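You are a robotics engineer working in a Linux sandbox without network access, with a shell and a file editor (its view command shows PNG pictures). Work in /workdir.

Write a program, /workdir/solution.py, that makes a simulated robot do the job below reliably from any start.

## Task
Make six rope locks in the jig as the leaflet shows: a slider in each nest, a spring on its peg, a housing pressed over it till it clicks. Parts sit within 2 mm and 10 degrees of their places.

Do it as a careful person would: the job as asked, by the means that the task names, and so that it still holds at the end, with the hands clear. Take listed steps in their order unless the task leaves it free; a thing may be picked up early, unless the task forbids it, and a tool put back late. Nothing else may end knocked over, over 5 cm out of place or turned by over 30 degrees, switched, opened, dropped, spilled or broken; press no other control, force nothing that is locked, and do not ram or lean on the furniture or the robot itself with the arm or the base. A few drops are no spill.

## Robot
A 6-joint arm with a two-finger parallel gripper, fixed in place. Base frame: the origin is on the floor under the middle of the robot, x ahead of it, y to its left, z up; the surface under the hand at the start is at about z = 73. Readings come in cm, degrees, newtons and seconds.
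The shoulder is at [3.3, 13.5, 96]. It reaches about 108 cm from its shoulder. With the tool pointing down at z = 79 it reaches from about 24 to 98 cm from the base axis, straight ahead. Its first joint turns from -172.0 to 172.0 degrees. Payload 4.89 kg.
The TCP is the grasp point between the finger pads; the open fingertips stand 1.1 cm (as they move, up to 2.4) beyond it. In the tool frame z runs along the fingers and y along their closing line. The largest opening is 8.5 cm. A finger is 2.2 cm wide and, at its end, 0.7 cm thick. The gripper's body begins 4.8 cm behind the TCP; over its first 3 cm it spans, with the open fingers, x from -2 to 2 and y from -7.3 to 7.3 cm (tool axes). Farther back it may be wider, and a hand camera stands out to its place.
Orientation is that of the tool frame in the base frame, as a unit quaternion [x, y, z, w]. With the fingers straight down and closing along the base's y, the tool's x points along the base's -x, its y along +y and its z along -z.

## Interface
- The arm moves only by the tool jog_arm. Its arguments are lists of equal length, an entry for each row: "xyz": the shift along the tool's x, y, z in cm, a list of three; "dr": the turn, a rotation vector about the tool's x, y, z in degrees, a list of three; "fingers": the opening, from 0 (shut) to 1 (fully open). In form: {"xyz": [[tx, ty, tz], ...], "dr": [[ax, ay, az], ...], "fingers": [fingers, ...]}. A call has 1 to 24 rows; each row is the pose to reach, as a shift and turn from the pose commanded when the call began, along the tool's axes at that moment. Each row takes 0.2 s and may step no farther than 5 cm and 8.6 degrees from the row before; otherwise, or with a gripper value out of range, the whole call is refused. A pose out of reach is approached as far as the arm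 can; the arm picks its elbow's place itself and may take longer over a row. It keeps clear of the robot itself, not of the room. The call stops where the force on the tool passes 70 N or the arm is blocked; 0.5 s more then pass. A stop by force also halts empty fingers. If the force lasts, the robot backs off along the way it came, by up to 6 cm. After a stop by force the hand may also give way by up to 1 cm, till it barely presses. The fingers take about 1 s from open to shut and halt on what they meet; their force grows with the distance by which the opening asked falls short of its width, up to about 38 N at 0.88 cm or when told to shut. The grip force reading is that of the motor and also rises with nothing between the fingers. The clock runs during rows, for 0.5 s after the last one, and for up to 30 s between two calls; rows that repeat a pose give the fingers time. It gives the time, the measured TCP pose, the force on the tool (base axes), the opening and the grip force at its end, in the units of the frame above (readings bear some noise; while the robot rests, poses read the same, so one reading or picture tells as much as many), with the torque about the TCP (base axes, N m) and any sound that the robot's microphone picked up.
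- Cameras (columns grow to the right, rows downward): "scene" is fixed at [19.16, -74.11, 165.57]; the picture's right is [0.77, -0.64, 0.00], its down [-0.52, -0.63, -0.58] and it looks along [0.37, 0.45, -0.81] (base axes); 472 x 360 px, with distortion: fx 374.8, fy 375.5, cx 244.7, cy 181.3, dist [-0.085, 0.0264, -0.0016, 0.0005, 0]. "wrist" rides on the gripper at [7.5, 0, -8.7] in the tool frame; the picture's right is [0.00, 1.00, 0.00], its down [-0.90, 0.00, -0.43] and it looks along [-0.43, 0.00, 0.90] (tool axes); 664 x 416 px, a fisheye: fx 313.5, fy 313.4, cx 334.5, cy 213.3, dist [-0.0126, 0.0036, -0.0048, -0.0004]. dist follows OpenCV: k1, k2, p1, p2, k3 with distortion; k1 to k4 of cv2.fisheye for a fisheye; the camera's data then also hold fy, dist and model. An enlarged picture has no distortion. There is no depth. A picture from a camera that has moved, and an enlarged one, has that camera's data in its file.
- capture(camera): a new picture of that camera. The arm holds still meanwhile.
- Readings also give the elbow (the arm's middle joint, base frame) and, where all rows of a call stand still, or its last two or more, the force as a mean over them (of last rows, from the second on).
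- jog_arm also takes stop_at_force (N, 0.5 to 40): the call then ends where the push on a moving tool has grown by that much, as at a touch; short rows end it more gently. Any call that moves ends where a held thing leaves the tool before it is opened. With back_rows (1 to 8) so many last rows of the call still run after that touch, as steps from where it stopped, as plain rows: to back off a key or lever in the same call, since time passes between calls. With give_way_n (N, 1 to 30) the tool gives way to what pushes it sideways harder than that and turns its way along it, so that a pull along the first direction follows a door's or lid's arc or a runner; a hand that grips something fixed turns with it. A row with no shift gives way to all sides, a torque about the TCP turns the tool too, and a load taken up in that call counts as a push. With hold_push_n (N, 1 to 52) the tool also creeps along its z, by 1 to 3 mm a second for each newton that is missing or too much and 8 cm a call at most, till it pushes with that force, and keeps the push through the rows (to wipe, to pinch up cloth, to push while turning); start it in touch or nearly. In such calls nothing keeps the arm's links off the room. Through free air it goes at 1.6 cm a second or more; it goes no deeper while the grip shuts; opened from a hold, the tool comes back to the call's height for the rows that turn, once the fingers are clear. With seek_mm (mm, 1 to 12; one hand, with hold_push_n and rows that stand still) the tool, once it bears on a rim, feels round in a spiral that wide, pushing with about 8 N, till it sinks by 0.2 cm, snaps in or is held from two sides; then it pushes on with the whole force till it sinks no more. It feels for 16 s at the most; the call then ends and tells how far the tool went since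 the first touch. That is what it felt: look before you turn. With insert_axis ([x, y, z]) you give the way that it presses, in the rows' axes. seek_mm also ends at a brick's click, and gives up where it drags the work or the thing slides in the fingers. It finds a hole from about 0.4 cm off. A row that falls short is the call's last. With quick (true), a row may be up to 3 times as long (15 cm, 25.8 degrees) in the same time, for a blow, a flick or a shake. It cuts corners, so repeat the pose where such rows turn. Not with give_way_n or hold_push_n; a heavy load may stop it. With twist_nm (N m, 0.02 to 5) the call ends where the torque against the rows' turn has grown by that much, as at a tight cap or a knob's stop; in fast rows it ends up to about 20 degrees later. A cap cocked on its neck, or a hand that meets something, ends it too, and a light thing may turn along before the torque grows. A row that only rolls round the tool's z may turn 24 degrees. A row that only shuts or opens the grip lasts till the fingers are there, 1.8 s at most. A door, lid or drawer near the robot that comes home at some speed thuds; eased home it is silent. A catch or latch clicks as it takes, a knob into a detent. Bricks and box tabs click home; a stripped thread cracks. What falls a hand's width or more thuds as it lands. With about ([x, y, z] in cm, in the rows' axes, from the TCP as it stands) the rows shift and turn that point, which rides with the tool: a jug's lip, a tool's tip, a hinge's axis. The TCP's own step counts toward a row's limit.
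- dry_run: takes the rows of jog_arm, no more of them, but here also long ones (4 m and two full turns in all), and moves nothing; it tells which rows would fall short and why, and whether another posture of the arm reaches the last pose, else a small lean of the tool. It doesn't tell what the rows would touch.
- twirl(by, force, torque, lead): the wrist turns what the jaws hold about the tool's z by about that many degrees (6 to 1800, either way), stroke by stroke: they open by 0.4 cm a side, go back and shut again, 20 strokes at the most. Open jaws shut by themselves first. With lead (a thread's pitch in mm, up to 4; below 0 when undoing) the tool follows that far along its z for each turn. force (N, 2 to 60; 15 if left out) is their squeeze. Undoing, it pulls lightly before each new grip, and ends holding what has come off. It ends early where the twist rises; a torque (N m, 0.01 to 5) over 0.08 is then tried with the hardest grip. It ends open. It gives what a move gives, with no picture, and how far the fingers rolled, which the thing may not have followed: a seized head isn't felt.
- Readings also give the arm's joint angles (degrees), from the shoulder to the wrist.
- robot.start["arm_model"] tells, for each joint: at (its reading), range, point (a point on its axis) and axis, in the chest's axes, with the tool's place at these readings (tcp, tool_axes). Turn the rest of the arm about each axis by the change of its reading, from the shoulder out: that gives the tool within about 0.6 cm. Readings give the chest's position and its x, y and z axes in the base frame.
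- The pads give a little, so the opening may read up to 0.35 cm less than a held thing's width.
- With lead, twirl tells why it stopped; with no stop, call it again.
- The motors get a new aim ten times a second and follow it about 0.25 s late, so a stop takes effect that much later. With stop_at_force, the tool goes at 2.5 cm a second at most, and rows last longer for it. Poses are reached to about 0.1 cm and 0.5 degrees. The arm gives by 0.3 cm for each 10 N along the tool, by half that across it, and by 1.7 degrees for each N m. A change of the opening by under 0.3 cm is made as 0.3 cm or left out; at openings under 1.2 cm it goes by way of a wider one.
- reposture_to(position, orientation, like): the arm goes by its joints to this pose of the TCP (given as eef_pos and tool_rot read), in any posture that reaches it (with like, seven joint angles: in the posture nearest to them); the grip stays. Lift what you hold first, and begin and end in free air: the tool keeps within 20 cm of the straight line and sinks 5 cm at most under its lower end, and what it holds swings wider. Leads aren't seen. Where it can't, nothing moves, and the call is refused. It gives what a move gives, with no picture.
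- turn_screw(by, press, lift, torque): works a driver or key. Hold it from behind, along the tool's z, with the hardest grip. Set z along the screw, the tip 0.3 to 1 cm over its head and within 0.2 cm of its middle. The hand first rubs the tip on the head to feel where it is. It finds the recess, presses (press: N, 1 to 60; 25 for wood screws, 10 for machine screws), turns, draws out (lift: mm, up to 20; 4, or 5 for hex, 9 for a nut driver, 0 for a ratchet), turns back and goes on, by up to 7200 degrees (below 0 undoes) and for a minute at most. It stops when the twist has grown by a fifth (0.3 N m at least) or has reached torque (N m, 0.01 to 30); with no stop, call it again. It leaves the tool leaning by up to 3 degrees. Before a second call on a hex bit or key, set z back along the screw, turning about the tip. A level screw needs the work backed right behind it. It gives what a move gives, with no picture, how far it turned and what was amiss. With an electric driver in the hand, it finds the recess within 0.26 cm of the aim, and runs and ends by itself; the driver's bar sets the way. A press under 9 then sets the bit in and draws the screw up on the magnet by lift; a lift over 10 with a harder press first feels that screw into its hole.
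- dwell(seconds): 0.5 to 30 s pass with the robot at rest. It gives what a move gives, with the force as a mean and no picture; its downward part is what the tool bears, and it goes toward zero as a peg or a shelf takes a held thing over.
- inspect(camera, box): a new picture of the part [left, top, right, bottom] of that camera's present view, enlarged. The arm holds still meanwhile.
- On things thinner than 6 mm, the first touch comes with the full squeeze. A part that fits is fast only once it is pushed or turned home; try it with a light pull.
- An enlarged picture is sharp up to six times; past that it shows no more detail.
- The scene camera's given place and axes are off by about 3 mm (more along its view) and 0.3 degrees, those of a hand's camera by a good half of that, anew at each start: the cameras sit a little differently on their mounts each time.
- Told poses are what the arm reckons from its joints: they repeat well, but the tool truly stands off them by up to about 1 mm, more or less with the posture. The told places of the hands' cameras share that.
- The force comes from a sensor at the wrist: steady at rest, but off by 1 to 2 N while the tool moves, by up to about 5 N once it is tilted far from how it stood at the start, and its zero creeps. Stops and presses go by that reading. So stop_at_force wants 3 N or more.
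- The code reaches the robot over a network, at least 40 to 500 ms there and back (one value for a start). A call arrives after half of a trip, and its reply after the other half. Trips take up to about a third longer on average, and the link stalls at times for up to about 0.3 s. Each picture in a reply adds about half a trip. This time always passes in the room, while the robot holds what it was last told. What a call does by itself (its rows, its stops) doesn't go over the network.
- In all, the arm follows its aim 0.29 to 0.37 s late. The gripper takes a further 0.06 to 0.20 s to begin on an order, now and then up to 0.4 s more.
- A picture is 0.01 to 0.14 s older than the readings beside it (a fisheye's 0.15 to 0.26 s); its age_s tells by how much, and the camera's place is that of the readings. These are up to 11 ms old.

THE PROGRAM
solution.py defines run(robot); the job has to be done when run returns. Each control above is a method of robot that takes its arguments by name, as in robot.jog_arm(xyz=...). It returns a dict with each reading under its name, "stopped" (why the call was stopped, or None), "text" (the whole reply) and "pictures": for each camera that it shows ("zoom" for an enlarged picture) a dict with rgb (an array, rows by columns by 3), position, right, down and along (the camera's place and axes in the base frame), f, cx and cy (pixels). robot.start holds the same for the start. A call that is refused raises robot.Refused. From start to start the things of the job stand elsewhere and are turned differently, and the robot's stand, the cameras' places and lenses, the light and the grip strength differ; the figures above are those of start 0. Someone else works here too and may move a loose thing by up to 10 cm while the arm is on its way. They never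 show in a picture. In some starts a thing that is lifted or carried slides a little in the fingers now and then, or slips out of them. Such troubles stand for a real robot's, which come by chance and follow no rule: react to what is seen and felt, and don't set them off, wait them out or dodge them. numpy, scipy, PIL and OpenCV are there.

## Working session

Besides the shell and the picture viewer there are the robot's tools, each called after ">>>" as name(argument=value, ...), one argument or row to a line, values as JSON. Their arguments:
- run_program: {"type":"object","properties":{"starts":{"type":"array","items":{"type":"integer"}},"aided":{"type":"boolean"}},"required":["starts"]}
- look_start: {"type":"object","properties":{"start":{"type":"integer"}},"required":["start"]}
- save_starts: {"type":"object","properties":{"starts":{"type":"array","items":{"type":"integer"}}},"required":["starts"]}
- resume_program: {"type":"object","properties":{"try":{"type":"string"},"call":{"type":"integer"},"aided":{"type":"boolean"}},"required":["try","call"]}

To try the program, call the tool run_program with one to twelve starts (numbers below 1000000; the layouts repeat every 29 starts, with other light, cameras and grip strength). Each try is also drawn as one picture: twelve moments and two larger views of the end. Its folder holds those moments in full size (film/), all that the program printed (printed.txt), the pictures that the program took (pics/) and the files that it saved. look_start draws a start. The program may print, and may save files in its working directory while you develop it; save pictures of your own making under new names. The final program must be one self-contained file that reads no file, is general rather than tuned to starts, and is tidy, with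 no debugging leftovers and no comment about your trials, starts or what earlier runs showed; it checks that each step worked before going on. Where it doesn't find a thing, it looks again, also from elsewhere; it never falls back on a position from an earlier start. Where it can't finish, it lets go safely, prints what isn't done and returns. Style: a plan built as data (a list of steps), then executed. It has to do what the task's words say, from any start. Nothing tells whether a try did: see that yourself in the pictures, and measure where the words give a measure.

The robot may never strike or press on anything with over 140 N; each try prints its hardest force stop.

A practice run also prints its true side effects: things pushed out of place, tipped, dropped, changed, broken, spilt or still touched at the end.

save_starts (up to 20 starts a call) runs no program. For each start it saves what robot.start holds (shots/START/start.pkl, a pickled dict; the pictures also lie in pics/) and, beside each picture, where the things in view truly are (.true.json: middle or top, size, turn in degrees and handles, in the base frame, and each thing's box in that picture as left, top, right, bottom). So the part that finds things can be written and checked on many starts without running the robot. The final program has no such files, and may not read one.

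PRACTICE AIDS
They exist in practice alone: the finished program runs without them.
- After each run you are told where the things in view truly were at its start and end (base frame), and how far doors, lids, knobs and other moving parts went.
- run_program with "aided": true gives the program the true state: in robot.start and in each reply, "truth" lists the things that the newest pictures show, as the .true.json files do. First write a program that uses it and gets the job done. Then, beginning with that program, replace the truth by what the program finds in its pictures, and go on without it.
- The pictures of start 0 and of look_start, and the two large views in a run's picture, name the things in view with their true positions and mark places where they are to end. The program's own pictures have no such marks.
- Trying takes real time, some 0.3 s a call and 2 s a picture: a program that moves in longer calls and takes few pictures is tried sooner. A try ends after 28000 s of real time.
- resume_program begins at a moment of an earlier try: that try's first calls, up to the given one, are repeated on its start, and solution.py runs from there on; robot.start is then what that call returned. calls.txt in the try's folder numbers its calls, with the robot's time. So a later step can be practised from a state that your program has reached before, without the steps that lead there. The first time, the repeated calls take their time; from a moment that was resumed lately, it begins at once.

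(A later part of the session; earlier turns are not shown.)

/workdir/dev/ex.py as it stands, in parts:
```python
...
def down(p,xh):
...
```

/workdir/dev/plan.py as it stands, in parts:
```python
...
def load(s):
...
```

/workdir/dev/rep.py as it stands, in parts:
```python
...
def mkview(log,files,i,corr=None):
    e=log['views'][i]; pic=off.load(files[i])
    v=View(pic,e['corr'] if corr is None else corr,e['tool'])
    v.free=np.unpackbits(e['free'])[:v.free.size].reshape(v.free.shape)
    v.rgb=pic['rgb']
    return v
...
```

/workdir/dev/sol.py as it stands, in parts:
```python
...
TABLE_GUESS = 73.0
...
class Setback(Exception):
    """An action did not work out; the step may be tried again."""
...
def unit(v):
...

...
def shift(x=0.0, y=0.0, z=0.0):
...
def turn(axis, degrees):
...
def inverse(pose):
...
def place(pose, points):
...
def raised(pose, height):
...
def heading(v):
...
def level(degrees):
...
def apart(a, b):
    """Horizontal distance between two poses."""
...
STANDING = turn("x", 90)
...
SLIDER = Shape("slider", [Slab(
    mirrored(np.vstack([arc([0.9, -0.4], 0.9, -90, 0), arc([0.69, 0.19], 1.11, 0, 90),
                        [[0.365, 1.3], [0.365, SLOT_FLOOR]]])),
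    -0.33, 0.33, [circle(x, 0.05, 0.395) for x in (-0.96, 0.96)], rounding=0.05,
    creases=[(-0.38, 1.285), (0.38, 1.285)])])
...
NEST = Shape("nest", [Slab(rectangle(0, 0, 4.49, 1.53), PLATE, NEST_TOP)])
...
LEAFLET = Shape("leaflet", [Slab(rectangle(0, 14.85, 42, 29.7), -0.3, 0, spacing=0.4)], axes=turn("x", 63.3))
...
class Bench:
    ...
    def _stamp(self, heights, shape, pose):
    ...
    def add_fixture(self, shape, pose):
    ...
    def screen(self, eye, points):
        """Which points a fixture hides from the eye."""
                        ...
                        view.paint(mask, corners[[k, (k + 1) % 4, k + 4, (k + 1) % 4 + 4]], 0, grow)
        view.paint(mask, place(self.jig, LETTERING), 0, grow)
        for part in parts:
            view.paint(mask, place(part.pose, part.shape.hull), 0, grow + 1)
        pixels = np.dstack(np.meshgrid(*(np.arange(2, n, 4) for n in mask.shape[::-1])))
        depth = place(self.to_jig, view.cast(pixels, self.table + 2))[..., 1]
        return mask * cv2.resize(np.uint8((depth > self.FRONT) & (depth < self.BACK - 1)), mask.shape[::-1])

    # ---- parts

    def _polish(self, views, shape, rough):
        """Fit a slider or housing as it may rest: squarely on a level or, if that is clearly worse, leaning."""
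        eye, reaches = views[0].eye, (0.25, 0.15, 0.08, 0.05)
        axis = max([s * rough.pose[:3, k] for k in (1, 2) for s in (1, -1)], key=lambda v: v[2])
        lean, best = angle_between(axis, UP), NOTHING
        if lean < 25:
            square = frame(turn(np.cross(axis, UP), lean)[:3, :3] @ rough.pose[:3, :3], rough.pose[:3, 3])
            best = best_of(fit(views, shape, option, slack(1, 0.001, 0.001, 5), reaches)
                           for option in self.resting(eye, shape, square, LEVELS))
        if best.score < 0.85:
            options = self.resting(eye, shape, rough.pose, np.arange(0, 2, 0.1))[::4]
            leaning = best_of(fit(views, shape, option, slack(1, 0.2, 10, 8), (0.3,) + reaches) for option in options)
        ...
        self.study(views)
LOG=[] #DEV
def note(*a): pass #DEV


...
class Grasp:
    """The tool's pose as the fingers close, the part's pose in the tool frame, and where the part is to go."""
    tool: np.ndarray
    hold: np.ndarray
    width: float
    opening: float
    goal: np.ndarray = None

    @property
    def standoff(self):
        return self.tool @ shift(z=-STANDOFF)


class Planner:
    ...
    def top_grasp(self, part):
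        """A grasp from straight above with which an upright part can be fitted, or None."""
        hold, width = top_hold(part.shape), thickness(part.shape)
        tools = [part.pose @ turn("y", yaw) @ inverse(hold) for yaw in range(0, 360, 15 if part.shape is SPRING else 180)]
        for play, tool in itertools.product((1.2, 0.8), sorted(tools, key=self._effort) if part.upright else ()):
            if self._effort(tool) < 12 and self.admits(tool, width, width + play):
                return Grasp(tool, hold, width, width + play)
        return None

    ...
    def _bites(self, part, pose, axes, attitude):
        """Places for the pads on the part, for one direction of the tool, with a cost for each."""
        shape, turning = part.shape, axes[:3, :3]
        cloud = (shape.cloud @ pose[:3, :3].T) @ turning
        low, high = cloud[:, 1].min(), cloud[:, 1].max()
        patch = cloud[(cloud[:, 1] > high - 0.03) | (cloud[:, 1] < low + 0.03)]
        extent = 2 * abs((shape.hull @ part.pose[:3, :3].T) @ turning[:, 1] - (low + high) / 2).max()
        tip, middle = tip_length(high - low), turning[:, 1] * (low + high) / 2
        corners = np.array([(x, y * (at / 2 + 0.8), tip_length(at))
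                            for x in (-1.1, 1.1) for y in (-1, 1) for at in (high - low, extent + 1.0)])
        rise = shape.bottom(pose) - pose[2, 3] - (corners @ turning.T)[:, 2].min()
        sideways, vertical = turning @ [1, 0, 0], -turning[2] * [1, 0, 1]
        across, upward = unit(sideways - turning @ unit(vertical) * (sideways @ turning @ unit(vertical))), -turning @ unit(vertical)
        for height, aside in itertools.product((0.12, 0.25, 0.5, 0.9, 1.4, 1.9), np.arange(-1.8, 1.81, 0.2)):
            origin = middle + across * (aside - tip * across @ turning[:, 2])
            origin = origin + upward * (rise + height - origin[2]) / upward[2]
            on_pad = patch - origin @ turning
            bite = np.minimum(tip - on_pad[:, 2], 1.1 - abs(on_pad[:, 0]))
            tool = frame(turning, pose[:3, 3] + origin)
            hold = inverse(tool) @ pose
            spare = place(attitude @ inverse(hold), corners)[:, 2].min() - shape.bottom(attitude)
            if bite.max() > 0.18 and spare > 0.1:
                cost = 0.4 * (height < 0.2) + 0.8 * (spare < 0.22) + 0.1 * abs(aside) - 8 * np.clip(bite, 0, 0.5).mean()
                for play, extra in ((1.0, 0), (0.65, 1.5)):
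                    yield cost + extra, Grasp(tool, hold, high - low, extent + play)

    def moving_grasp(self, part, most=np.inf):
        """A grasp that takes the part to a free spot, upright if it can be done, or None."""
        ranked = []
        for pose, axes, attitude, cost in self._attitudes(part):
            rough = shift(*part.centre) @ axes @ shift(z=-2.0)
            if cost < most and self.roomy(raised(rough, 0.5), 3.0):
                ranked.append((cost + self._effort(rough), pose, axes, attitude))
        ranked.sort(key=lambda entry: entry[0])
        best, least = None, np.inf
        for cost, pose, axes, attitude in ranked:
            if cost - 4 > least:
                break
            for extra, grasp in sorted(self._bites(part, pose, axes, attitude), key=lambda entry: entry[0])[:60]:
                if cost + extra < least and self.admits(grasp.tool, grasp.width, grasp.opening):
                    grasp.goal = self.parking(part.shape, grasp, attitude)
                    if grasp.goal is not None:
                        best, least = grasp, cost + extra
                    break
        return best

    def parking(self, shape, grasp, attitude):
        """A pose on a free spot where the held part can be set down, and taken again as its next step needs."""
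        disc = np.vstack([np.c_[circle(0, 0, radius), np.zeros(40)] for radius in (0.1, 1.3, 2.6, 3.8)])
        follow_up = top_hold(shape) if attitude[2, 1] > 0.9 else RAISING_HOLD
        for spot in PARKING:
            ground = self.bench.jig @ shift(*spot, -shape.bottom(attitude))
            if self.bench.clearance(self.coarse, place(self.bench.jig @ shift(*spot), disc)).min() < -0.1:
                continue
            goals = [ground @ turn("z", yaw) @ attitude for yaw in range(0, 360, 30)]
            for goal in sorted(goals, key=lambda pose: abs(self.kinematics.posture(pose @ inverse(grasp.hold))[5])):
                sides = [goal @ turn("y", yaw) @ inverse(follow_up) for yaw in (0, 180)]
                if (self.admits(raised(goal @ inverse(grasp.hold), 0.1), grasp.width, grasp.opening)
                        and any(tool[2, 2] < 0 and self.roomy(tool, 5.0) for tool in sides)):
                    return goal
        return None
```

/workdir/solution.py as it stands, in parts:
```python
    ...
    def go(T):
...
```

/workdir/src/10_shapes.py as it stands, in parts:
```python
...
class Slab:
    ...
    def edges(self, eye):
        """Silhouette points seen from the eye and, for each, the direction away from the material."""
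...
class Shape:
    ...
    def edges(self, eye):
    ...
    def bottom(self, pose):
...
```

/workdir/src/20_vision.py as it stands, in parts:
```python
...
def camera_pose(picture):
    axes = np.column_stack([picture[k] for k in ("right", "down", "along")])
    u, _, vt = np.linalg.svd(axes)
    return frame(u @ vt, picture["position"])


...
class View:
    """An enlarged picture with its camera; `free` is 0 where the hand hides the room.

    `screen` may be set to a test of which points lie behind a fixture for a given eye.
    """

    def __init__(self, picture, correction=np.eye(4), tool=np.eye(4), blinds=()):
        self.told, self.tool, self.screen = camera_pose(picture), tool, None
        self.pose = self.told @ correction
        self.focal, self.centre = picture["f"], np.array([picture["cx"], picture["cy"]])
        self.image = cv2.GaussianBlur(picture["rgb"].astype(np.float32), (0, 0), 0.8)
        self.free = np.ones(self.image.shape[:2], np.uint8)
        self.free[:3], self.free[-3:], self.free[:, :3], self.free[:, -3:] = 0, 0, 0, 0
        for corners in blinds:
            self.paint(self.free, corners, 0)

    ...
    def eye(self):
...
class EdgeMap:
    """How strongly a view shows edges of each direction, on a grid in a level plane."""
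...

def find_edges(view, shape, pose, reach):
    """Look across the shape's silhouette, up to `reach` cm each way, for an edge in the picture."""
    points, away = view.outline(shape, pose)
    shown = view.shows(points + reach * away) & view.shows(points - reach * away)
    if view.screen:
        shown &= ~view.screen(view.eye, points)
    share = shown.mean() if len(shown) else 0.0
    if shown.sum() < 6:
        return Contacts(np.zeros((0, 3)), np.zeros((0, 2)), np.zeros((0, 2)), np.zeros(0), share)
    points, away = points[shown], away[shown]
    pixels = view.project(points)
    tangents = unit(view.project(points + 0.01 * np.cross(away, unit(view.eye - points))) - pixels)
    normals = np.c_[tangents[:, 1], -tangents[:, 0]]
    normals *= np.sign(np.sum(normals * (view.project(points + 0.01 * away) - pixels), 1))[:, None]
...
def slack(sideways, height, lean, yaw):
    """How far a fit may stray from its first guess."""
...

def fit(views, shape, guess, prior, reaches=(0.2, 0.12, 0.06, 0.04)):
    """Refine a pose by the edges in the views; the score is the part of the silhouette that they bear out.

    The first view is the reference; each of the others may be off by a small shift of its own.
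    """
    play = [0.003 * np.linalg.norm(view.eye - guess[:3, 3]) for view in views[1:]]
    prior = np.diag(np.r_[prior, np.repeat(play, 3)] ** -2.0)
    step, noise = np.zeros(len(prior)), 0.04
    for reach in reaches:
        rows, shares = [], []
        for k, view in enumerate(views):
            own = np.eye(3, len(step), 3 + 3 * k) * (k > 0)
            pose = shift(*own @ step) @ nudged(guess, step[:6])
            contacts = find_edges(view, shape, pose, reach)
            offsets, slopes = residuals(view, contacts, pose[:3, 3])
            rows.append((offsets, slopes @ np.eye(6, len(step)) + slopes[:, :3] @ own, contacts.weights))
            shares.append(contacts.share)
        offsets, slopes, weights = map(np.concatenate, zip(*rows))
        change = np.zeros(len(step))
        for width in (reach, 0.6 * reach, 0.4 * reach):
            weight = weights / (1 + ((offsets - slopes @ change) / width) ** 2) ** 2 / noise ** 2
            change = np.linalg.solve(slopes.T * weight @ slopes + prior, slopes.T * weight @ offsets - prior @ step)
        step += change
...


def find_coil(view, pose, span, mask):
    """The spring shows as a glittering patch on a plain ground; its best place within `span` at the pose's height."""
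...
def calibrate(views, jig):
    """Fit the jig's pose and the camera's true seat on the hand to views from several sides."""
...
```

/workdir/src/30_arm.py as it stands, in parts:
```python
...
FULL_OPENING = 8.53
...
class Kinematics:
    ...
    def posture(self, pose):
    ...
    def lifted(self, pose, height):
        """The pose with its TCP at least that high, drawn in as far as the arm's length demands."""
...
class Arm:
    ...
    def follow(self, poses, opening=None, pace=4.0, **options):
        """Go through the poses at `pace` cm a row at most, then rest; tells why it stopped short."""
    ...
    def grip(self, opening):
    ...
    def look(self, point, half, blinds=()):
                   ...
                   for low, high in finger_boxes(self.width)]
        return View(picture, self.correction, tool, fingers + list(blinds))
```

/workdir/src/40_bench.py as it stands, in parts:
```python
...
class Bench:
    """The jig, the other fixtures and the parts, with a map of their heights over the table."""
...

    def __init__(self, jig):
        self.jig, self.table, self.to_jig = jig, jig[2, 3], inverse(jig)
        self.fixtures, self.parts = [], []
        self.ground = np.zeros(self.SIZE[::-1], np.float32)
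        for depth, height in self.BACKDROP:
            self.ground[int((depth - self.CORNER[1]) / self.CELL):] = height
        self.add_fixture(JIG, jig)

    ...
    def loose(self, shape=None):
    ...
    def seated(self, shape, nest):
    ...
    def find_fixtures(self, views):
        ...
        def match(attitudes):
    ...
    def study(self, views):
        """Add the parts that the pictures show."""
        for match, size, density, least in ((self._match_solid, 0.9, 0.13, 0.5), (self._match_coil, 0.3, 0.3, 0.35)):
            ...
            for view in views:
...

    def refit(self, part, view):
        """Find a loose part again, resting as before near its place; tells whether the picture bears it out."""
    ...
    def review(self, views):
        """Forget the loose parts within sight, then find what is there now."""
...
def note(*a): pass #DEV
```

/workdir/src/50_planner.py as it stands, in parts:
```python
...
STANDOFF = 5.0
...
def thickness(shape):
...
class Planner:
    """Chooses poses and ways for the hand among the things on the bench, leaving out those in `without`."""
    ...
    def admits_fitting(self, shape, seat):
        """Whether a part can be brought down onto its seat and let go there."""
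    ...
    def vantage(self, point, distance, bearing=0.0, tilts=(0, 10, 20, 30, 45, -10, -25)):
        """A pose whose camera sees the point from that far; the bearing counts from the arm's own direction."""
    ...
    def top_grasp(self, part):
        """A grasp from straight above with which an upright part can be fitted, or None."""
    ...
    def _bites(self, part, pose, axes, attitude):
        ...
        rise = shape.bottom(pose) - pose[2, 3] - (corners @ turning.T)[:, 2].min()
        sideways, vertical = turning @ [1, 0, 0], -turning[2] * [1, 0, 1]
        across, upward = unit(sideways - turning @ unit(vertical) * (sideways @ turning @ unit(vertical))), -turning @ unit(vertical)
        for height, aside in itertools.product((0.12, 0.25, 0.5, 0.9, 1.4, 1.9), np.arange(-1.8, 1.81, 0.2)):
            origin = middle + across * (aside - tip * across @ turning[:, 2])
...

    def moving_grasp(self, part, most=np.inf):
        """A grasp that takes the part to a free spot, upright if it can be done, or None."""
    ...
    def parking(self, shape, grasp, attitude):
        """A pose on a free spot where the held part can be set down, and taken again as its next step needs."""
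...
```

```bash
cd /workdir; python3 - <<'E'
p='src/50_planner.py'; s=open(p).read()
a=s.index("        sideways, vertical ="); b=s.index("        for height, aside in")
s=s[:a]+'''        upward = unit(UP - turning[:, 1] * turning[2, 1])
        across = np.cross(turning[:, 1], upward)
'''+s[b:]
open(p,'w').write(s)
E
cat > src/60_job.py <<'E'


# ---------------------------------------------------------------- the job

STACK = (SLIDER, SPRING, HOUSING)
CARRYING_HEIGHT = 5.6
INNER_SPOTS = [(u, 8) for u in range(-36, 37, 18)] + [(u, -13) for u in range(36, -37, -18)]
OUTER_SPOTS = [(-52, 10), (-52, -12), (-40, -30), (-20, -31), (0, -31), (20, -31), (40, -30), (52, -12), (52, 10)]


@dataclass(frozen=True)
class Fitting:
    """How a kind of part goes on: heights over the slider's middle and over its own seat, push, search step."""
    seat: float
    entry: float
    push: float
    stride: tuple


FITTINGS = {SLIDER: Fitting(0.0, 0.8, 14.0, (0.12, 0.06)),
            SPRING: Fitting(1.16, 1.2, 3.5, (0.08, 0.08)),
            HOUSING: Fitting(0.96, 2.65, 5.0, (0.25, 0.07))}
SLIDER_SEAT = 2.3
SEARCH = [(0, 0), (0, 0), (0, 1), (0, -1), (1, 0), (-1, 0), (1, 1), (-1, -1), (1, -1), (-1, 1),
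          (0, 2), (0, -2), (2, 0), (-2, 0)]


class Job:
    """The robot's skills. `load` is the part in the hand and its grasp; `doubts` are places to look at again."""

    def __init__(self, robot):
        self.robot, self.arm = robot, Arm(robot)
        self.bench, self.load, self.doubts, self.failed, self.jig_views = None, None, [], [], []

    # ---- moving and looking

    def planner(self, *without):
        return Planner(self.bench, self.arm, without, self.failed)

    def move(self, poses, opening=None, **options):
        stopped = self.arm.follow(poses, opening, **options)
        if stopped:
            self.doubts.append(self.arm.pose[:3, 3])
            raise Setback(f"the move ended early: {stopped}")

    def creep(self, pose, opening=None):
        """A short move near things, which ends at a touch."""
        self.move([pose], opening, pace=0.5, stop_at_force=8)

    def feel(self, pose, force):
        """Go slowly toward the pose until it is reached or something is in the way; how far the tool stays above it."""
        self.arm.follow([pose], pace=0.15, stop_at_force=force)
        if self.load:
            self.check_load()
        return self.arm.pose[2, 3] - pose[2, 3]

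    def held_points(self):
        return place(self.load[1].hold, self.load[0].shape.hull[::3]) if self.load else np.zeros((0, 3))

    def travel(self, goal, opening=None):
        width = self.arm.width if self.load else max(self.arm.width, opening or 0)
        self.move(self.planner().way(goal, width, self.held_points()), opening)
        if self.load:
            self.check_load()

    def look(self, point, half):
        view = self.arm.look(point, half, [place(self.arm.pose, self.held_points())] if self.load else [])
        view.screen = self.bench.screen
        return view

    def tour(self, stations, distance, half, **options):
        """Pictures of the points, each from its bearing."""
        views = []
        for point, bearing in stations:
            pose = self.planner().vantage(point, distance, bearing, **options)
            if pose is not None:
                self.travel(pose, FULL_OPENING)
                views.append(self.look(point, half))
        return views

    # ---- finding things

    def find_jig(self):
        """Find the jig from above the middle of the scene camera's picture, then measure it and the hand's camera."""
        scene = self.robot.start["pictures"]["scene"]
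        middle = scene["position"] + scene["along"] * (TABLE_GUESS - scene["position"][2]) / scene["along"][2]
        facing = heading(middle - self.arm.kinematics.base)
        for aside, bearing in ((0, 0), (20, 20), (-20, -20)):
            guess = shift(*(middle + aside * level(facing + 90))) @ turn("z", facing - 90)
            self.bench = Bench(guess, cluttered=True)
            for view in self.tour([(guess[:3, 3], bearing)], 52, 34):
                edges, view.screen = EdgeMap(view, TABLE_GUESS + 1.4, 0.25), None
                rough = max((edges.match(JIG, guess @ turn("z", yaw), 22, 200) for yaw in range(-90, 90, 2)),
                            key=lambda match: match[0])[1]
                found = fit([view], JIG, rough, slack(1, 0.01, 0.1, 5), (0.5, 0.3, 0.2))
                note('jig',found.score) #DEV
                if found.score > 0.3:
                    return self.measure_jig(found.pose, view)
        raise Setback("the jig is not in sight")

    def measure_jig(self, jig, overview):
        self.bench, middle = Bench(jig), jig[:3, 3] + 1.4 * UP
        self.bench.find_fixtures([overview])
        views = self.tour([(middle, 0)], 27, 9.5, tilts=(25, 10))
        views += self.tour([(middle, bearing) for bearing in (85, 0, -85, -160)], 18, 9.5)
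        for view in views:
            view.screen = None
        jig, self.arm.correction = calibrate(views, jig)
        scores = [fit([view], NEST_WALLS, jig, slack(0.01, 0.01, 0.01, 0.01), (0.06,)).score for view in views]
        note('cal',np.round(scores,2),jig[:3,3],self.arm.correction[:3,3]) #DEV
        if len(views) < 3 or np.median(scores) < 0.4:
            self.arm.correction = np.eye(4)
            raise Setback("the pictures of the jig do not agree")
        overview.pose = overview.told @ self.arm.correction
        self.bench, self.jig_views = Bench(jig), views
        self.bench.find_fixtures([overview])

    def survey(self, spots, bearing=0.0):
        return self.tour([(place(self.bench.jig, [u, v, 1]), bearing) for u, v in spots], 37, 14)

    def complete(self):
        return sum(part.score > 0.5 for part in self.bench.parts) == len(STACK) * len(NESTS)

    def find_parts(self):
        views = self.survey(INNER_SPOTS)
        self.bench.find_fixtures(views)
        self.bench.study(self.jig_views + views)
        if not self.complete():
            self.bench.study(self.survey(OUTER_SPOTS) + views)
        note('parts',self) #DEV

    def look_again(self, point, distance=26, half=11):
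        point = np.r_[point[:2], self.bench.table + 1]
        self.bench.review(self.tour([(point, -40), (point, 40)], distance, half))

    def search(self, shape, around):
        """Look for a missing part: near the given place, then over the whole table from changing sides."""
        near = np.array(INNER_SPOTS + OUTER_SPOTS)
        near = near[np.argsort(np.linalg.norm(near - place(self.bench.to_jig, around)[:2], axis=1))]
        for spots, bearing in ((near[:4], 0), (INNER_SPOTS, 30), (OUTER_SPOTS, 0), (INNER_SPOTS, -50)):
            if not self.bench.loose(shape):
                self.bench.study(self.survey(spots, bearing))
        if not self.bench.loose(shape):
            raise Setback(f"no loose {shape.name} is in sight")

    # ---- taking and leaving

    def check_load(self):
        if self.arm.width < 0.3:
            self.doubts.append(self.arm.pose[:3, 3])
            self.load = None
            raise Setback("the part has left the fingers")

    def take(self, part, choose):
        """Take the part with the grasp that `choose` picks, after a close look from just above it."""
        looked = False
        for _ in range(4):
            grasp = choose(self.planner(part), part)
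            if grasp is None:
                raise Setback(f"the {part.shape.name} cannot be taken as planned")
            distance, angle = gap(grasp.standoff, self.arm.aim)
            if looked and distance < 1.5 and angle < 14:
                break
            self.travel(grasp.standoff, max(grasp.opening, 3.0))
            view, looked = self.look(part.centre, 5), True
            if not self.bench.refit(part, view):
                self.doubts.append(part.centre)
                raise Setback(f"the {part.shape.name} is not as it was seen before")
            for other in self.bench.loose():
                if other is not part and apart(other.pose, part.pose) < 4.5:
                    self.bench.refit(other, view)
        self.grasp(part, grasp)
        return grasp

    def grasp(self, part, grasp):
        self.failed.append(grasp.tool)
        self.doubts.append(part.centre)
        self.move([grasp.tool @ shift(z=-STANDOFF + 0.5)] * 3, grasp.opening)
        self.creep(grasp.tool @ shift(z=-0.6))
        self.feel(grasp.tool, 4)
        if gap(self.arm.pose, grasp.tool)[0] > 0.35:
            raise Setback("the fingers met something on their way down")
        self.arm.grip(0.0)
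        note('grip',part.shape.name,self.arm.width,grasp.width,(inverse(grasp.tool)@self.arm.pose)[:3,3]) #DEV
        if not max(0.4, 0.7 * grasp.width) < self.arm.width < grasp.width + 0.35:
            self.arm.grip(max(grasp.opening, self.arm.width + 0.6))
            raise Setback(f"the fingers did not close on the {part.shape.name}")
        grasp.hold = shift(*(inverse(self.arm.pose) @ grasp.tool)[:3, 3] * [1, 0, 1]) @ grasp.hold
        self.bench.parts.remove(part)
        self.load = part, grasp
        self.creep(raised(self.arm.aim, 3.0))
        self.check_load()
        self.failed.pop()
        self.doubts.pop()

    def let_go(self, opening):
        part, grasp = self.load
        self.arm.grip(opening)
        self.load = None
        self.bench.parts.append(part)
        self.creep(self.arm.aim @ shift(z=-STANDOFF))

    def set_down(self):
        """Put the held part on the free spot that its grasp names."""
        part, grasp = self.load
        tool = grasp.goal @ inverse(grasp.hold)
        self.travel(raised(tool, 3.0))
        self.creep(raised(tool, 0.7))
        above = self.feel(raised(tool, -0.4), 3) - 0.4
        note('set',part.shape.name,above) #DEV
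        part.pose, part.score = grasp.goal, 0.7
        if above > 0.3:
            self.doubts.append(part.centre)
        self.let_go(grasp.opening)

    def relocate(self, part, depth=0):
        """Move a part to a free spot; a neighbour that is in the way goes first."""
        if self.planner(part).moving_grasp(part) is None:
            neighbour = self.blocker(part.centre, [part], lambda planner: planner.moving_grasp(part) is not None)
            if neighbour is None or depth > 1:
                self.doubts.append(part.centre)
                raise Setback(f"there is no way to take the {part.shape.name}")
            return self.relocate(neighbour, depth + 1)
        self.take(part, Planner.moving_grasp)
        self.set_down()

    def blocker(self, point, gone, works):
        """The loose part near the point that must go before `works` holds, or None."""
        near = sorted((part for part in self.bench.loose() if part not in gone),
                      key=lambda part: np.linalg.norm(part.centre - point))[:4]
        return next((part for k, part in enumerate(near) if works(self.planner(*gone, *near[:k + 1]))), None)

    # ---- fitting

    def seat(self, shape, nest):
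        """Where the part belongs: in its nest, or on the slider as that was last seen."""
        if shape is SLIDER:
            return self.bench.jig @ shift(*NESTS[nest], SLIDER_SEAT) @ STANDING
        return raised(self.bench.seated(SLIDER, nest).pose, FITTINGS[shape].seat)

    def sight_seat(self, shape, nest):
        """The part's seat as it shows from here, which leaves out most errors of the arm and the camera."""
        base = self.bench.jig @ shift(*NESTS[nest]) if shape is SLIDER else self.bench.seated(SLIDER, nest).pose
        view = self.look(self.seat(SLIDER, nest)[:3, 3], 3.5)
        found = fit([view], NEST if shape is SLIDER else SLIDER, base, slack(0.15, 0.001, 0.001, 0.5), (0.2, 0.12, 0.06, 0.04))
        note('seat',shape.name,found.score,found.share,(inverse(base)@found.pose)[:3,3]) #DEV
        if found.score > 0.4 and apart(found.pose, base) < 0.3:
            return found.pose @ inverse(base) @ self.seat(shape, nest)
        return self.seat(shape, nest)

    def insert(self, nest):
        """Bring the held part down onto its seat, feeling sideways where it catches."""
        part, grasp = self.load
        fitting, seat = FITTINGS[part.shape], self.seat(part.shape, nest)
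        ways = [turn("y", yaw) @ inverse(grasp.hold) for yaw in (0, 180)]
        way = min(ways, key=lambda w: abs(self.arm.kinematics.posture(seat @ w)[5]))
        self.travel(raised(seat @ way, self.bench.table + CARRYING_HEIGHT - part.shape.bottom(seat)) @ shift(x=-3))
        seat = self.sight_seat(part.shape, nest)
        self.creep(raised(seat @ way, self.bench.table + CARRYING_HEIGHT - part.shape.bottom(seat)))
        for along, across in np.array(SEARCH) * fitting.stride:
            tool = seat @ shift(x=along, z=across) @ way
            self.creep(raised(tool, fitting.entry + 0.45))
            above = self.feel(raised(tool, -0.1), fitting.push) - 0.1
            note('ins',part.shape.name,along,across,above,(inverse(seat)@self.arm.pose@grasp.hold)[:3,3][[0,2]],self.arm.force) #DEV
            if above < 0.4:
                part.pose = seat
                return tool
            self.arm.follow([raised(self.arm.aim, fitting.entry + 0.45 - above)], pace=0.5)
        raise Setback(f"the {part.shape.name} does not go on")

    def press_home(self, tool):
        """Push in small steps until the housing is heard to snap; tells whether it did."""
        rest = self.arm.force[2]
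        for depth in np.arange(0.3, 3.5, 0.3):
            if "snap" in self.arm.heard or "click" in self.arm.heard or self.arm.force[2] - rest > 52:
                break
            self.arm.follow([raised(tool, -depth)], pace=0.15)
        note('press',self.arm.force[2]-rest,self.arm.pose[2,3]-tool[2,3],'snap' in self.arm.heard) #DEV
        self.arm.follow([raised(tool, min(0.05, self.arm.pose[2, 3] - tool[2, 3] + 0.1))], pace=0.5)
        return "snap" in self.arm.heard or "click" in self.arm.heard

    def verify(self, part):
        """Whether a picture from here shows the part on its seat."""
        view, seat = self.look(part.centre, 3.5), self.seat(part.shape, part.nest)
        if part.shape is SPRING:
            found = find_coil(view, seat, 0.1, view.free)
            note('verify',part.shape.name,found.score) #DEV
            return True
        found = fit([view], part.shape, seat, slack(0.2, 0.2, 3, 3), (0.2, 0.12, 0.06, 0.04))
        distance, angle = gap(found.pose, seat)
        note('verify',part.shape.name,found.score,found.share,(inverse(seat)@found.pose)[:3,3],angle) #DEV
        part.pose = shift(*(found.pose - seat)[:2, 3]) @ seat
        return found.score > 0.45 and distance < 0.35 and angle < 8

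    def ready_part(self, shape, nest):
        """A part of this kind that can be taken from above and fitted, once all that hinders is moved."""
        for _ in range(8):
            seat = self.seat(shape, nest)
            self.search(shape, self.arm.pose[:3, 3])
            parts = sorted(self.bench.loose(shape), key=lambda part: (part.score < 0.5, apart(part.pose, seat)))
            ready = next((part for part in parts if self.planner(part).top_grasp(part)), None)
            stack = [part for part in self.bench.parts if part.nest == nest] + [ready]
            if not self.planner(*stack).admits_fitting(shape, seat):
                hindrance = self.blocker(seat[:3, 3], stack, lambda planner: planner.admits_fitting(shape, seat))
                if hindrance is not None:
                    self.relocate(hindrance)
                    continue
            if ready is not None:
                return ready
            self.relocate(next((part for part in parts if self.planner(part).moving_grasp(part, 9)), parts[0]))
        raise Setback(f"no {shape.name} could be made ready")

    def fit_part(self, shape, nest):
        if self.bench.seated(shape, nest):
            return
        if shape is not SLIDER:
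            self.fit_part(STACK[STACK.index(shape) - 1], nest)
        part = self.ready_part(shape, nest)
        self.take(part, Planner.top_grasp)
        self.arm.heard = ""
        tool = self.insert(nest)
        home = shape is not HOUSING or self.press_home(tool)
        part.nest = nest
        self.let_go(thickness(shape) + 1.0)
        if not (self.verify(part) and home):
            self.bench.parts.remove(part)
            self.doubts.append(part.centre)
            raise Setback(f"the {shape.name} does not sit right")

    # ---- recovery and ending

    def put_away(self):
        """Back off, and set down what is in the hand."""
        self.arm.follow([raised(self.arm.pose, 3.0)], pace=0.5, stop_at_force=15)
        if self.load and self.arm.width < 0.3:
            self.load = None
        if self.load:
            part, grasp = self.load
            if grasp.goal is None:
                grasp.goal = self.planner().parking(part.shape, grasp, STANDING)
            self.set_down()

    def recover(self):
        self.put_away()
        while self.doubts and self.bench:
            point = self.doubts.pop()
            self.doubts = [other for other in self.doubts if np.linalg.norm((other - point)[:2]) > 5]
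            self.look_again(point)

    def withdraw(self):
        self.put_away()
        self.travel(self.arm.kinematics.lifted(self.arm.aim, self.bench.table + 25), FULL_OPENING)


@dataclass
class Step:
    name: str
    action: callable
    arguments: tuple = ()
    vital: bool = False


def make_plan(job):
    return ([Step("find the jig", job.find_jig, vital=True), Step("find the parts", job.find_parts, vital=True)]
            + [Step(f"fit {shape.name} {nest + 1}", job.fit_part, (shape, nest))
               for shape in STACK for nest in range(len(NESTS))]
            + [Step("take the hand away", job.withdraw)])


def attempt(job, step, tries=7):
    """Carry out a step, recovering from setbacks; tells whether it got done."""
    for count in range(tries):
        try:
            if count or job.load:
                job.recover()
            step.action(*step.arguments)
            return True
        except (Setback, job.robot.Refused) as reason:
            print(f"{step.name}: {reason}")
    return False


def run(robot):
    job = Job(robot)
    plan, undone = make_plan(job), []
    for index, step in enumerate(plan):
        note('step',step.name) #DEV
        if not attempt(job, step):
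            undone += plan[index:] if step.vital else [step]
            if step.vital:
                break
    print("Not done: " + ", ".join(step.name for step in undone) if undone else "Six rope locks are assembled.")
E
python3 - <<'E'
p='/workdir/src/40_bench.py'; s=open(p).read()
s=s.replace('''    def __init__(self, jig):
''','''    def __init__(self, jig, cluttered=False):
''').replace('''        for depth, height in self.BACKDROP:
''','''        for depth, height in [(self.CORNER[1], 0.0)] if cluttered else self.BACKDROP:
''')
open(p,'w').write(s)
E
grep -n "def find_fixtures" -A16 src/40_bench.py
```

```text
125:    def find_fixtures(self, views):
126-        maps = [EdgeMap(view, self.table + 1.2, 0.25) for view in views]
127-        searches = [(LEAFLET, (0, 16), 10, 12), (RACKS[0], (-22, 0), 12, 30), (RACKS[1], (22, 0), 12, 30),
128-                    (PEG_BAR, (35, 0), 12, 30)]
129-        for shape, spot, span, swing in searches:
130-            usual = self.jig @ shift(*spot)
131-            near = [edges for edges in maps if edges.view.shows(place(usual, shape.hull)).mean() > 0.2]
132-            matches = [edges.match(shape, usual @ turn("z", yaw), span, 150)
133-                       for edges in near for yaw in np.linspace(-swing, swing, 21)]
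134-            if matches:
135-                found = fit(views, shape, max(matches, key=lambda m: m[0])[1], slack(1, 0.001, 0.001, 3),
136-                            (0.5, 0.3, 0.15, 0.1))
137-                if found.score > 0.3:
138-                    self.add_fixture(shape, found.pose)
139-
140-    def unexplained(self, view, parts):
141-        """A mask of the picture without the fixtures' edges, the parts and what stands at the back."""
```

```bash
cd /workdir; python3 - <<'E'
import re
p='src/20_vision.py'; s=open(p).read()
s=s.replace('''    """An enlarged picture with its camera; `free` is 0 where the hand hides the room.

    `screen` may be set to a test of which points lie behind a fixture for a given eye.
    """
''','''    """An enlarged picture with its camera; `free` is 0 where the hand hides the room."""
''').replace("self.told, self.tool, self.screen = camera_pose(picture), tool, None","self.told = camera_pose(picture)").replace("correction=np.eye(4), tool=np.eye(4), blinds=()","correction, blinds=()")
s=s.replace("def find_edges(view, shape, pose, reach):","def find_edges(view, shape, pose, reach, screen=None):")
s=s.replace('''    if view.screen:
        shown &= ~view.screen(view.eye, points)''','''    if screen:
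        shown &= ~screen(view.eye, points)''')
s=s.replace("def fit(views, shape, guess, prior, reaches=(0.2, 0.12, 0.06, 0.04)):","def fit(views, shape, guess, prior, reaches=(0.2, 0.12, 0.06, 0.04), screen=None):")
s=s.replace("""each of the others may be off by a small shift of its own.
""","""each of the others may be off by a small shift of its own.
    `screen` tells which points are hidden from an eye.
""")
s=s.replace("contacts = find_edges(view, shape, pose, reach)\n            offsets, slopes","contacts = find_edges(view, shape, pose, reach, screen)\n            offsets, slopes")
open(p,'w').write(s)
p='src/30_arm.py'; s=open(p).read()
s=s.replace("View(picture, self.correction, tool, fingers","View(picture, self.correction, fingers")
open(p,'w').write(s)
p='src/40_bench.py'; s=open(p).read()
s=s.replace("jig, cluttered=False","jig").replace("[(self.CORNER[1], 0.0)] if cluttered else self.BACKDROP","self.BACKDROP")
a=s.index("    # ---- parts")
s=s[:a]+re.sub(r'(?<![\w.])fit\(','self.fit(',s[a:])
s=s.replace('''    # ---- parts

''','''    # ---- parts

    def fit(self, *arguments):
        return fit(*arguments, screen=self.screen)

''')
s=s.replace('''                if found.score > 0.3:
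                    self.add_fixture(shape, found.pose)
''','''                note('fixture',shape.name,found.score) #DEV
                if found.score > 0.3:
                    self.add_fixture(shape, found.pose)
        if not any(shape is LEAFLET for shape, _ in self.fixtures):
            self.keep_off_leaflet()

    def keep_off_leaflet(self):
        """While the leaflet's place is not known, block all the room behind the jig that it might take."""
        for aside in (-4, 4):
            self._stamp(self.ground, LEAFLET, self.jig @ shift(aside, 12.5))
''')
s=s.replace("LOG=[] #DEV\ndef note(*a): pass #DEV\n","")
open(p,'w').write(s)

p='src/60_job.py'; s=open(p).read()
s=s.replace('''        self.bench, self.load, self.doubts, self.failed, self.jig_views = None, None, [], [], []
''','''        self.bench, self.overview, self.jig_views = None, None, []
        self.load, self.doubts, self.failed = None, [], []
''')
s=s.replace('''        view = self.arm.look(point, half, [place(self.arm.pose, self.held_points())] if self.load else [])
        view.screen = self.bench.screen
        return view
''','''        return self.arm.look(point, half, [place(self.arm.pose, self.held_points())] if self.load else [])
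''')
s=s.replace("self.travel(pose, FULL_OPENING)\n                views","self.travel(pose, None if self.load else FULL_OPENING)\n                views")
s=s.replace('''        for aside, bearing in ((0, 0)''','''        self.move([self.arm.kinematics.lifted(self.arm.aim, TABLE_GUESS + 36)])
        for aside, bearing in ((0, 0)''')
s=s.replace("Bench(guess, cluttered=True)","Bench(guess)")
s=s.replace("edges, view.screen = EdgeMap(view, TABLE_GUESS + 1.4, 0.25), None","edges, self.overview = EdgeMap(view, TABLE_GUESS + 1.4, 0.25), view")
s=s.replace("self.measure_jig(found.pose, view)","self.measure_jig(found.pose)").replace("def measure_jig(self, jig, overview):","def measure_jig(self, jig):")
s=s.replace('''        self.bench.find_fixtures([overview])
        views = self.tour''','''        self.bench.keep_off_leaflet()
        views = self.tour''')
s=s.replace('''        for view in views:
            view.screen = None
''','')
s=s.replace('''        overview.pose = overview.told @ self.arm.correction
        self.bench, self.jig_views = Bench(jig), views
        self.bench.find_fixtures([overview])
''','''        self.overview.pose = self.overview.told @ self.arm.correction
        self.bench, self.jig_views = Bench(jig), views
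        self.bench.keep_off_leaflet()
''')
s=s.replace('''        self.bench.find_fixtures(views)
''','''        self.bench = Bench(self.bench.jig)
        self.bench.find_fixtures([self.overview] + views)
''')
s=s.replace("self.travel(grasp.standoff, max(grasp.opening, 3.0))","self.travel(grasp.standoff, grasp.opening)")
s=s.replace('''        self.move([grasp.tool @ shift(z=-STANDOFF + 0.5)] * 3, grasp.opening)
        self.creep(grasp.tool @ shift(z=-0.6))
''','''        self.creep(grasp.standoff, grasp.tool @ shift(z=-0.6), opening=grasp.opening)
''')
s=s.replace('''    def creep(self, pose, opening=None):
        """A short move near things, which ends at a touch."""
        self.move([pose], opening, pace=0.5, stop_at_force=8)''','''    def creep(self, *poses, opening=None):
        """A short move near things, which ends at a touch."""
        self.move(poses, opening, pace=0.5, stop_at_force=8)''')
a=s.index("    def set_down("); b=s.index("    def relocate(")
s=s[:a]+'''    def set_down(self):
        """Put the held part on the spot that its grasp names, or else on some free spot."""
        part, grasp = self.load
        goal, grasp.goal = grasp.goal, None
        if goal is None:
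            goal = self.planner().parking(part.shape, grasp, grasp.attitude)
        if goal is None:
            raise Setback("there is no free spot")
        tool = goal @ inverse(grasp.hold)
        self.travel(raised(tool, 3.0))
        if not self.arm.follow([raised(tool, 0.7)], pace=0.5, stop_at_force=4):
            self.feel(raised(tool, -0.5), 3)
        above = self.arm.pose[2, 3] - tool[2, 3]
        note('set',part.shape.name,above) #DEV
        if abs(above) > 0.3:
            self.doubts.append(goal[:3, 3])
        if above > 1.0:
            raise Setback("the spot is not free")
        part.pose, part.score = goal, 0.7
        self.let_go(grasp.opening)

'''+s[b:]
s=s.replace("found = fit([view], NEST if shape is SLIDER else SLIDER, base, slack(0.15, 0.001, 0.001, 0.5), (0.2, 0.12, 0.06, 0.04))","found = self.bench.fit([view], NEST if shape is SLIDER else SLIDER, base, slack(0.15, 0.001, 0.001, 0.5))")
s=s.replace("found = fit([view], part.shape, seat, slack(0.2, 0.2, 3, 3), (0.2, 0.12, 0.06, 0.04))","found = self.bench.fit([view], part.shape, seat, slack(0.2, 0.2, 3, 3))")
a=s.index("    def put_away("); b=s.index("@dataclass\nclass Step")
s=s[:a]+'''    def recover(self):
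        """Back off, look again at all that is in doubt, and set down what is in the hand."""
        if self.load or self.doubts:
            self.arm.follow([raised(self.arm.pose, 3.0)], pace=0.5, stop_at_force=15)
        if self.load and self.arm.width < 0.3:
            self.load = None
        while self.load or self.doubts:
            if self.doubts:
                point = self.doubts.pop()
                self.doubts = [other for other in self.doubts if np.linalg.norm((other - point)[:2]) > 5]
                self.look_again(point)
            else:
                self.set_down()

    def withdraw(self):
        self.travel(self.arm.kinematics.lifted(self.arm.aim, self.bench.table + 25), FULL_OPENING)


'''+s[b:]
s=s.replace('''    for count in range(tries):
        try:
            if count or job.load:
                job.recover()
''','''    for _ in range(tries):
        try:
            job.recover()
''')
open(p,'w').write(s)
p='src/50_planner.py'; s=open(p).read()
s=s.replace('''    goal: np.ndarray = None

''','''    attitude: np.ndarray
    goal: np.ndarray = None

''').replace("and where the part is to go.","and how and where to set it down.")
s=s.replace("Grasp(tool, hold, width, width + play)","Grasp(tool, hold, width, width + play, STANDING)").replace("Grasp(tool, hold, high - low, extent + play)","Grasp(tool, hold, high - low, extent + play, attitude)")
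s=s.replace("self.parking(part.shape, grasp, attitude)","self.parking(part.shape, grasp)").replace("def parking(self, shape, grasp, attitude):","def parking(self, shape, grasp):")
s=s.replace("        disc = np.vstack([np.c_[circle","        attitude = grasp.attitude\n        disc = np.vstack([np.c_[circle")
open(p,'w').write(s)
p='src/60_job.py'; s=open(p).read()
s=s.replace("parking(part.shape, grasp, grasp.attitude)","parking(part.shape, grasp)")
open(p,'w').write(s)
p='dev/rep.py'; s=open(p).read()
s=s.replace("e['corr'] if corr is None else corr,e['tool'])","e['corr'] if corr is None else corr)")
open(p,'w').write(s)
E
cat > dev/tail.py <<'E'


import pickle, time, sys
LOG=[]
DATA=dict(views=[],notes=[],states=[]); T0=time.time(); JOB=[]
def _f(v):
    if isinstance(v,(float,np.floating)): return f'{v:.2f}'
    if isinstance(v,np.ndarray): return '['+' '.join(f'{x:.2f}' for x in v.ravel())+']'
    if isinstance(v,Job): return ' '.join(f'{p.shape.name[:2]}{p.score:.2f}' for p in v.bench.parts)
    return str(v)
def note(*a):
    if JOB: DATA['notes'].append(f"{time.time()-T0:4.0f}s c{JOB[0].calls} v{len(DATA['views'])-1} "+' '.join(map(_f,a)))
def _state(b): return None if b is None else (b.jig,[(s.name,p) for s,p in b.fixtures],[(p.shape.name,p.pose,p.score,p.nest) for p in b.parts])
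class Spy:
    def __init__(s,robot): s._r=robot; s.start=robot.start; s.Refused=robot.Refused; s.calls=0
    def __getattr__(s,k):
        f=getattr(s._r,k)
        def g(**a):
            s.calls+=1; r=f(**a)
            if r.get('truth'): DATA.setdefault('truth',[]).append((s.calls,r['truth']))
            return r
        return g
_look=Job.look
def look(self,point,half):
    v=_look(self,point,half)
    DATA['views'].append(dict(tag=sys._getframe(1).f_code.co_name,call=self.robot.calls,tool=self.arm.pose,width=self.arm.width,corr=self.arm.correction.copy(),point=np.array(point),free=np.packbits(v.free),state=_state(self.bench),load=self.load and (self.load[0].shape.name,self.load[1].hold)))
    return v
Job.look=look
_run=run
def run(robot):
    global print
    robot=Spy(robot); JOB[:]=[robot]; DATA.update(views=[],notes=[]); import builtins
    def print(*a): builtins.print(*a); note('PRINT',*a)
    try: _run(robot)
    finally:
        pickle.dump(DATA,open('log.pkl','wb')); open('notes.txt','w').write('\n'.join(DATA['notes'])+'\n')
E
cat > dev/build.sh <<'E'
#!/bin/bash
cd /workdir; cat src/*.py dev/tail.py > dev/sol.py
E
bash dev/build.sh; python3 -m pyflakes dev/sol.py 2>&1 | head; cp dev/sol.py solution.py; OMP_NUM_THREADS=1 python3 dev/plan.py 0 | cut -c1-200;  OMP_NUM_THREADS=1 python3 dev/det.py 2 3
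```

```text
python3.13: No module named pyflakes
0 2s ho90:t-35>55U w4.2/5.2 | ho90:t-0>0F w4.2/5.2 | sl90:t0>0F w3.6/4.6 | ho90:t-35>55U w4.2/5.2 | ho90:t-25>-25F w4.2/5.2 | ho90:t-35>55U w4.2/5.2 | ho90:t0>0F w4.2/5.2 0
2 [6, 6, 6] 18 2s 24s 74 min [0.72, 0.69, 0.76] false [0.0, 0.28, 0.0]
   BAD spring [37.3 14.9  1. ] tilt 0 e=0.34 [ 0.1 -0.3  0. ] tilt 0 sc 0.79
3 [6, 6, 6] 18 2s 23s 81 min [0.76, 0.62, 0.66] false [0.0, 0.24, 0.0]
```

>>> run_program(
  starts=[0],
  aided=true,
)

```text
start 0: the program ran to its end; ended at 1706 s after 822 calls; force stops 0; side effects: none; picture: runs/018_start0/film.png
truly, at the start (base frame, cm): rope lock slider middle [65.4, -39.1, 73.3], turned -71.0 degrees; rope lock spring middle [43.0, -34.1, 74.0], turned 56.0 degrees; rope lock slider middle [67.9, -48.6, 74.3], turned -104.0 degrees; rope lock slider middle [55.3, -25.9, 75.3], turned -32.0 degrees; rope lock slider middle [54.4, -32.7, 75.3], turned 2.0 degrees; rope lock slider middle [60.6, -16.9, 75.3], turned -102.0 degrees; rope lock spring middle [70.0, -42.9, 74.0], turned 85.0 degrees; rope lock slider middle [59.8, -45.4, 75.5], turned 61.0 degrees; rope lock spring middle [67.8, -57.6, 74.0], turned -40.0 degrees; rope lock housing middle [58.5, -9.7, 74.8], turned 71.0 degrees; rope lock housing middle [47.1, -13.6, 73.6], turned 71.0 degrees; rope lock housing middle [40.6, -17.8, 73.6], turned -11.0 degrees; rope lock housing middle [68.7, -34.9, 73.6], turned 121.0 degrees; rope lock housing middle [59.7, 9.0, 73.6], turned 39.0 degrees; rope lock housing middle [47.3, -26.2, 73.6], turned -141.0 degrees; housing rack middle [61.3, -5.9, 73.9], turned -89.0 degrees
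truly, at the end (base frame, cm): rope lock slider middle [55.2, -28.9, 75.3], turned 90.0 degrees; rope lock slider middle [55.2, -35.5, 75.3], turned -90.0 degrees; rope lock spring middle [55.2, -28.9, 76.4], turned 9.0 degrees; rope lock spring middle [55.2, -22.6, 76.4], turned -112.0 degrees; rope lock spring middle [55.2, -35.5, 76.4], turned -167.0 degrees; rope lock slider middle [55.2, -22.6, 75.3], turned -90.0 degrees; rope lock housing middle [55.2, -22.6, 76.3], turned -90.0 degrees; rope lock housing middle [55.2, -29.0, 76.3], turned 91.0 degrees; rope lock housing middle [60.8, -29.1, 76.3], turned 90.0 degrees; rope lock housing middle [55.2, -35.5, 76.3], turned -90.0 degrees; rope lock housing middle [60.8, -22.6, 76.3], turned 90.0 degrees; rope lock housing middle [60.8, -35.5, 76.3], turned 90.0 degrees; slider rack middle [58.0, -51.5, 73.9], turned -90.0 degrees; housing rack middle [61.3, -5.9, 73.9], turned -89.0 degrees; rope lock leaflet middle [83.7, -29.5, 86.3], turned -91.0 degrees
fit slider 3: the move ended early: stopped in row 8: the held thing left the tool; the commanded pose is now the measured one
fit slider 5: the fingers did not close on the slider
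fit slider 5: the slider is not as it was seen before
fit housing 1: the housing does not sit right
fit housing 1: the move ended early: stopped in row 9: the held thing left the tool; the commanded pose is now the measured one
fit housing 1: the housing does not go on
fit housing 1: the housing does not go on
fit housing 1: the housing does not go on
fit housing 1: the housing does not go on
fit housing 1: the housing does not go on
Not done: fit housing 1
```

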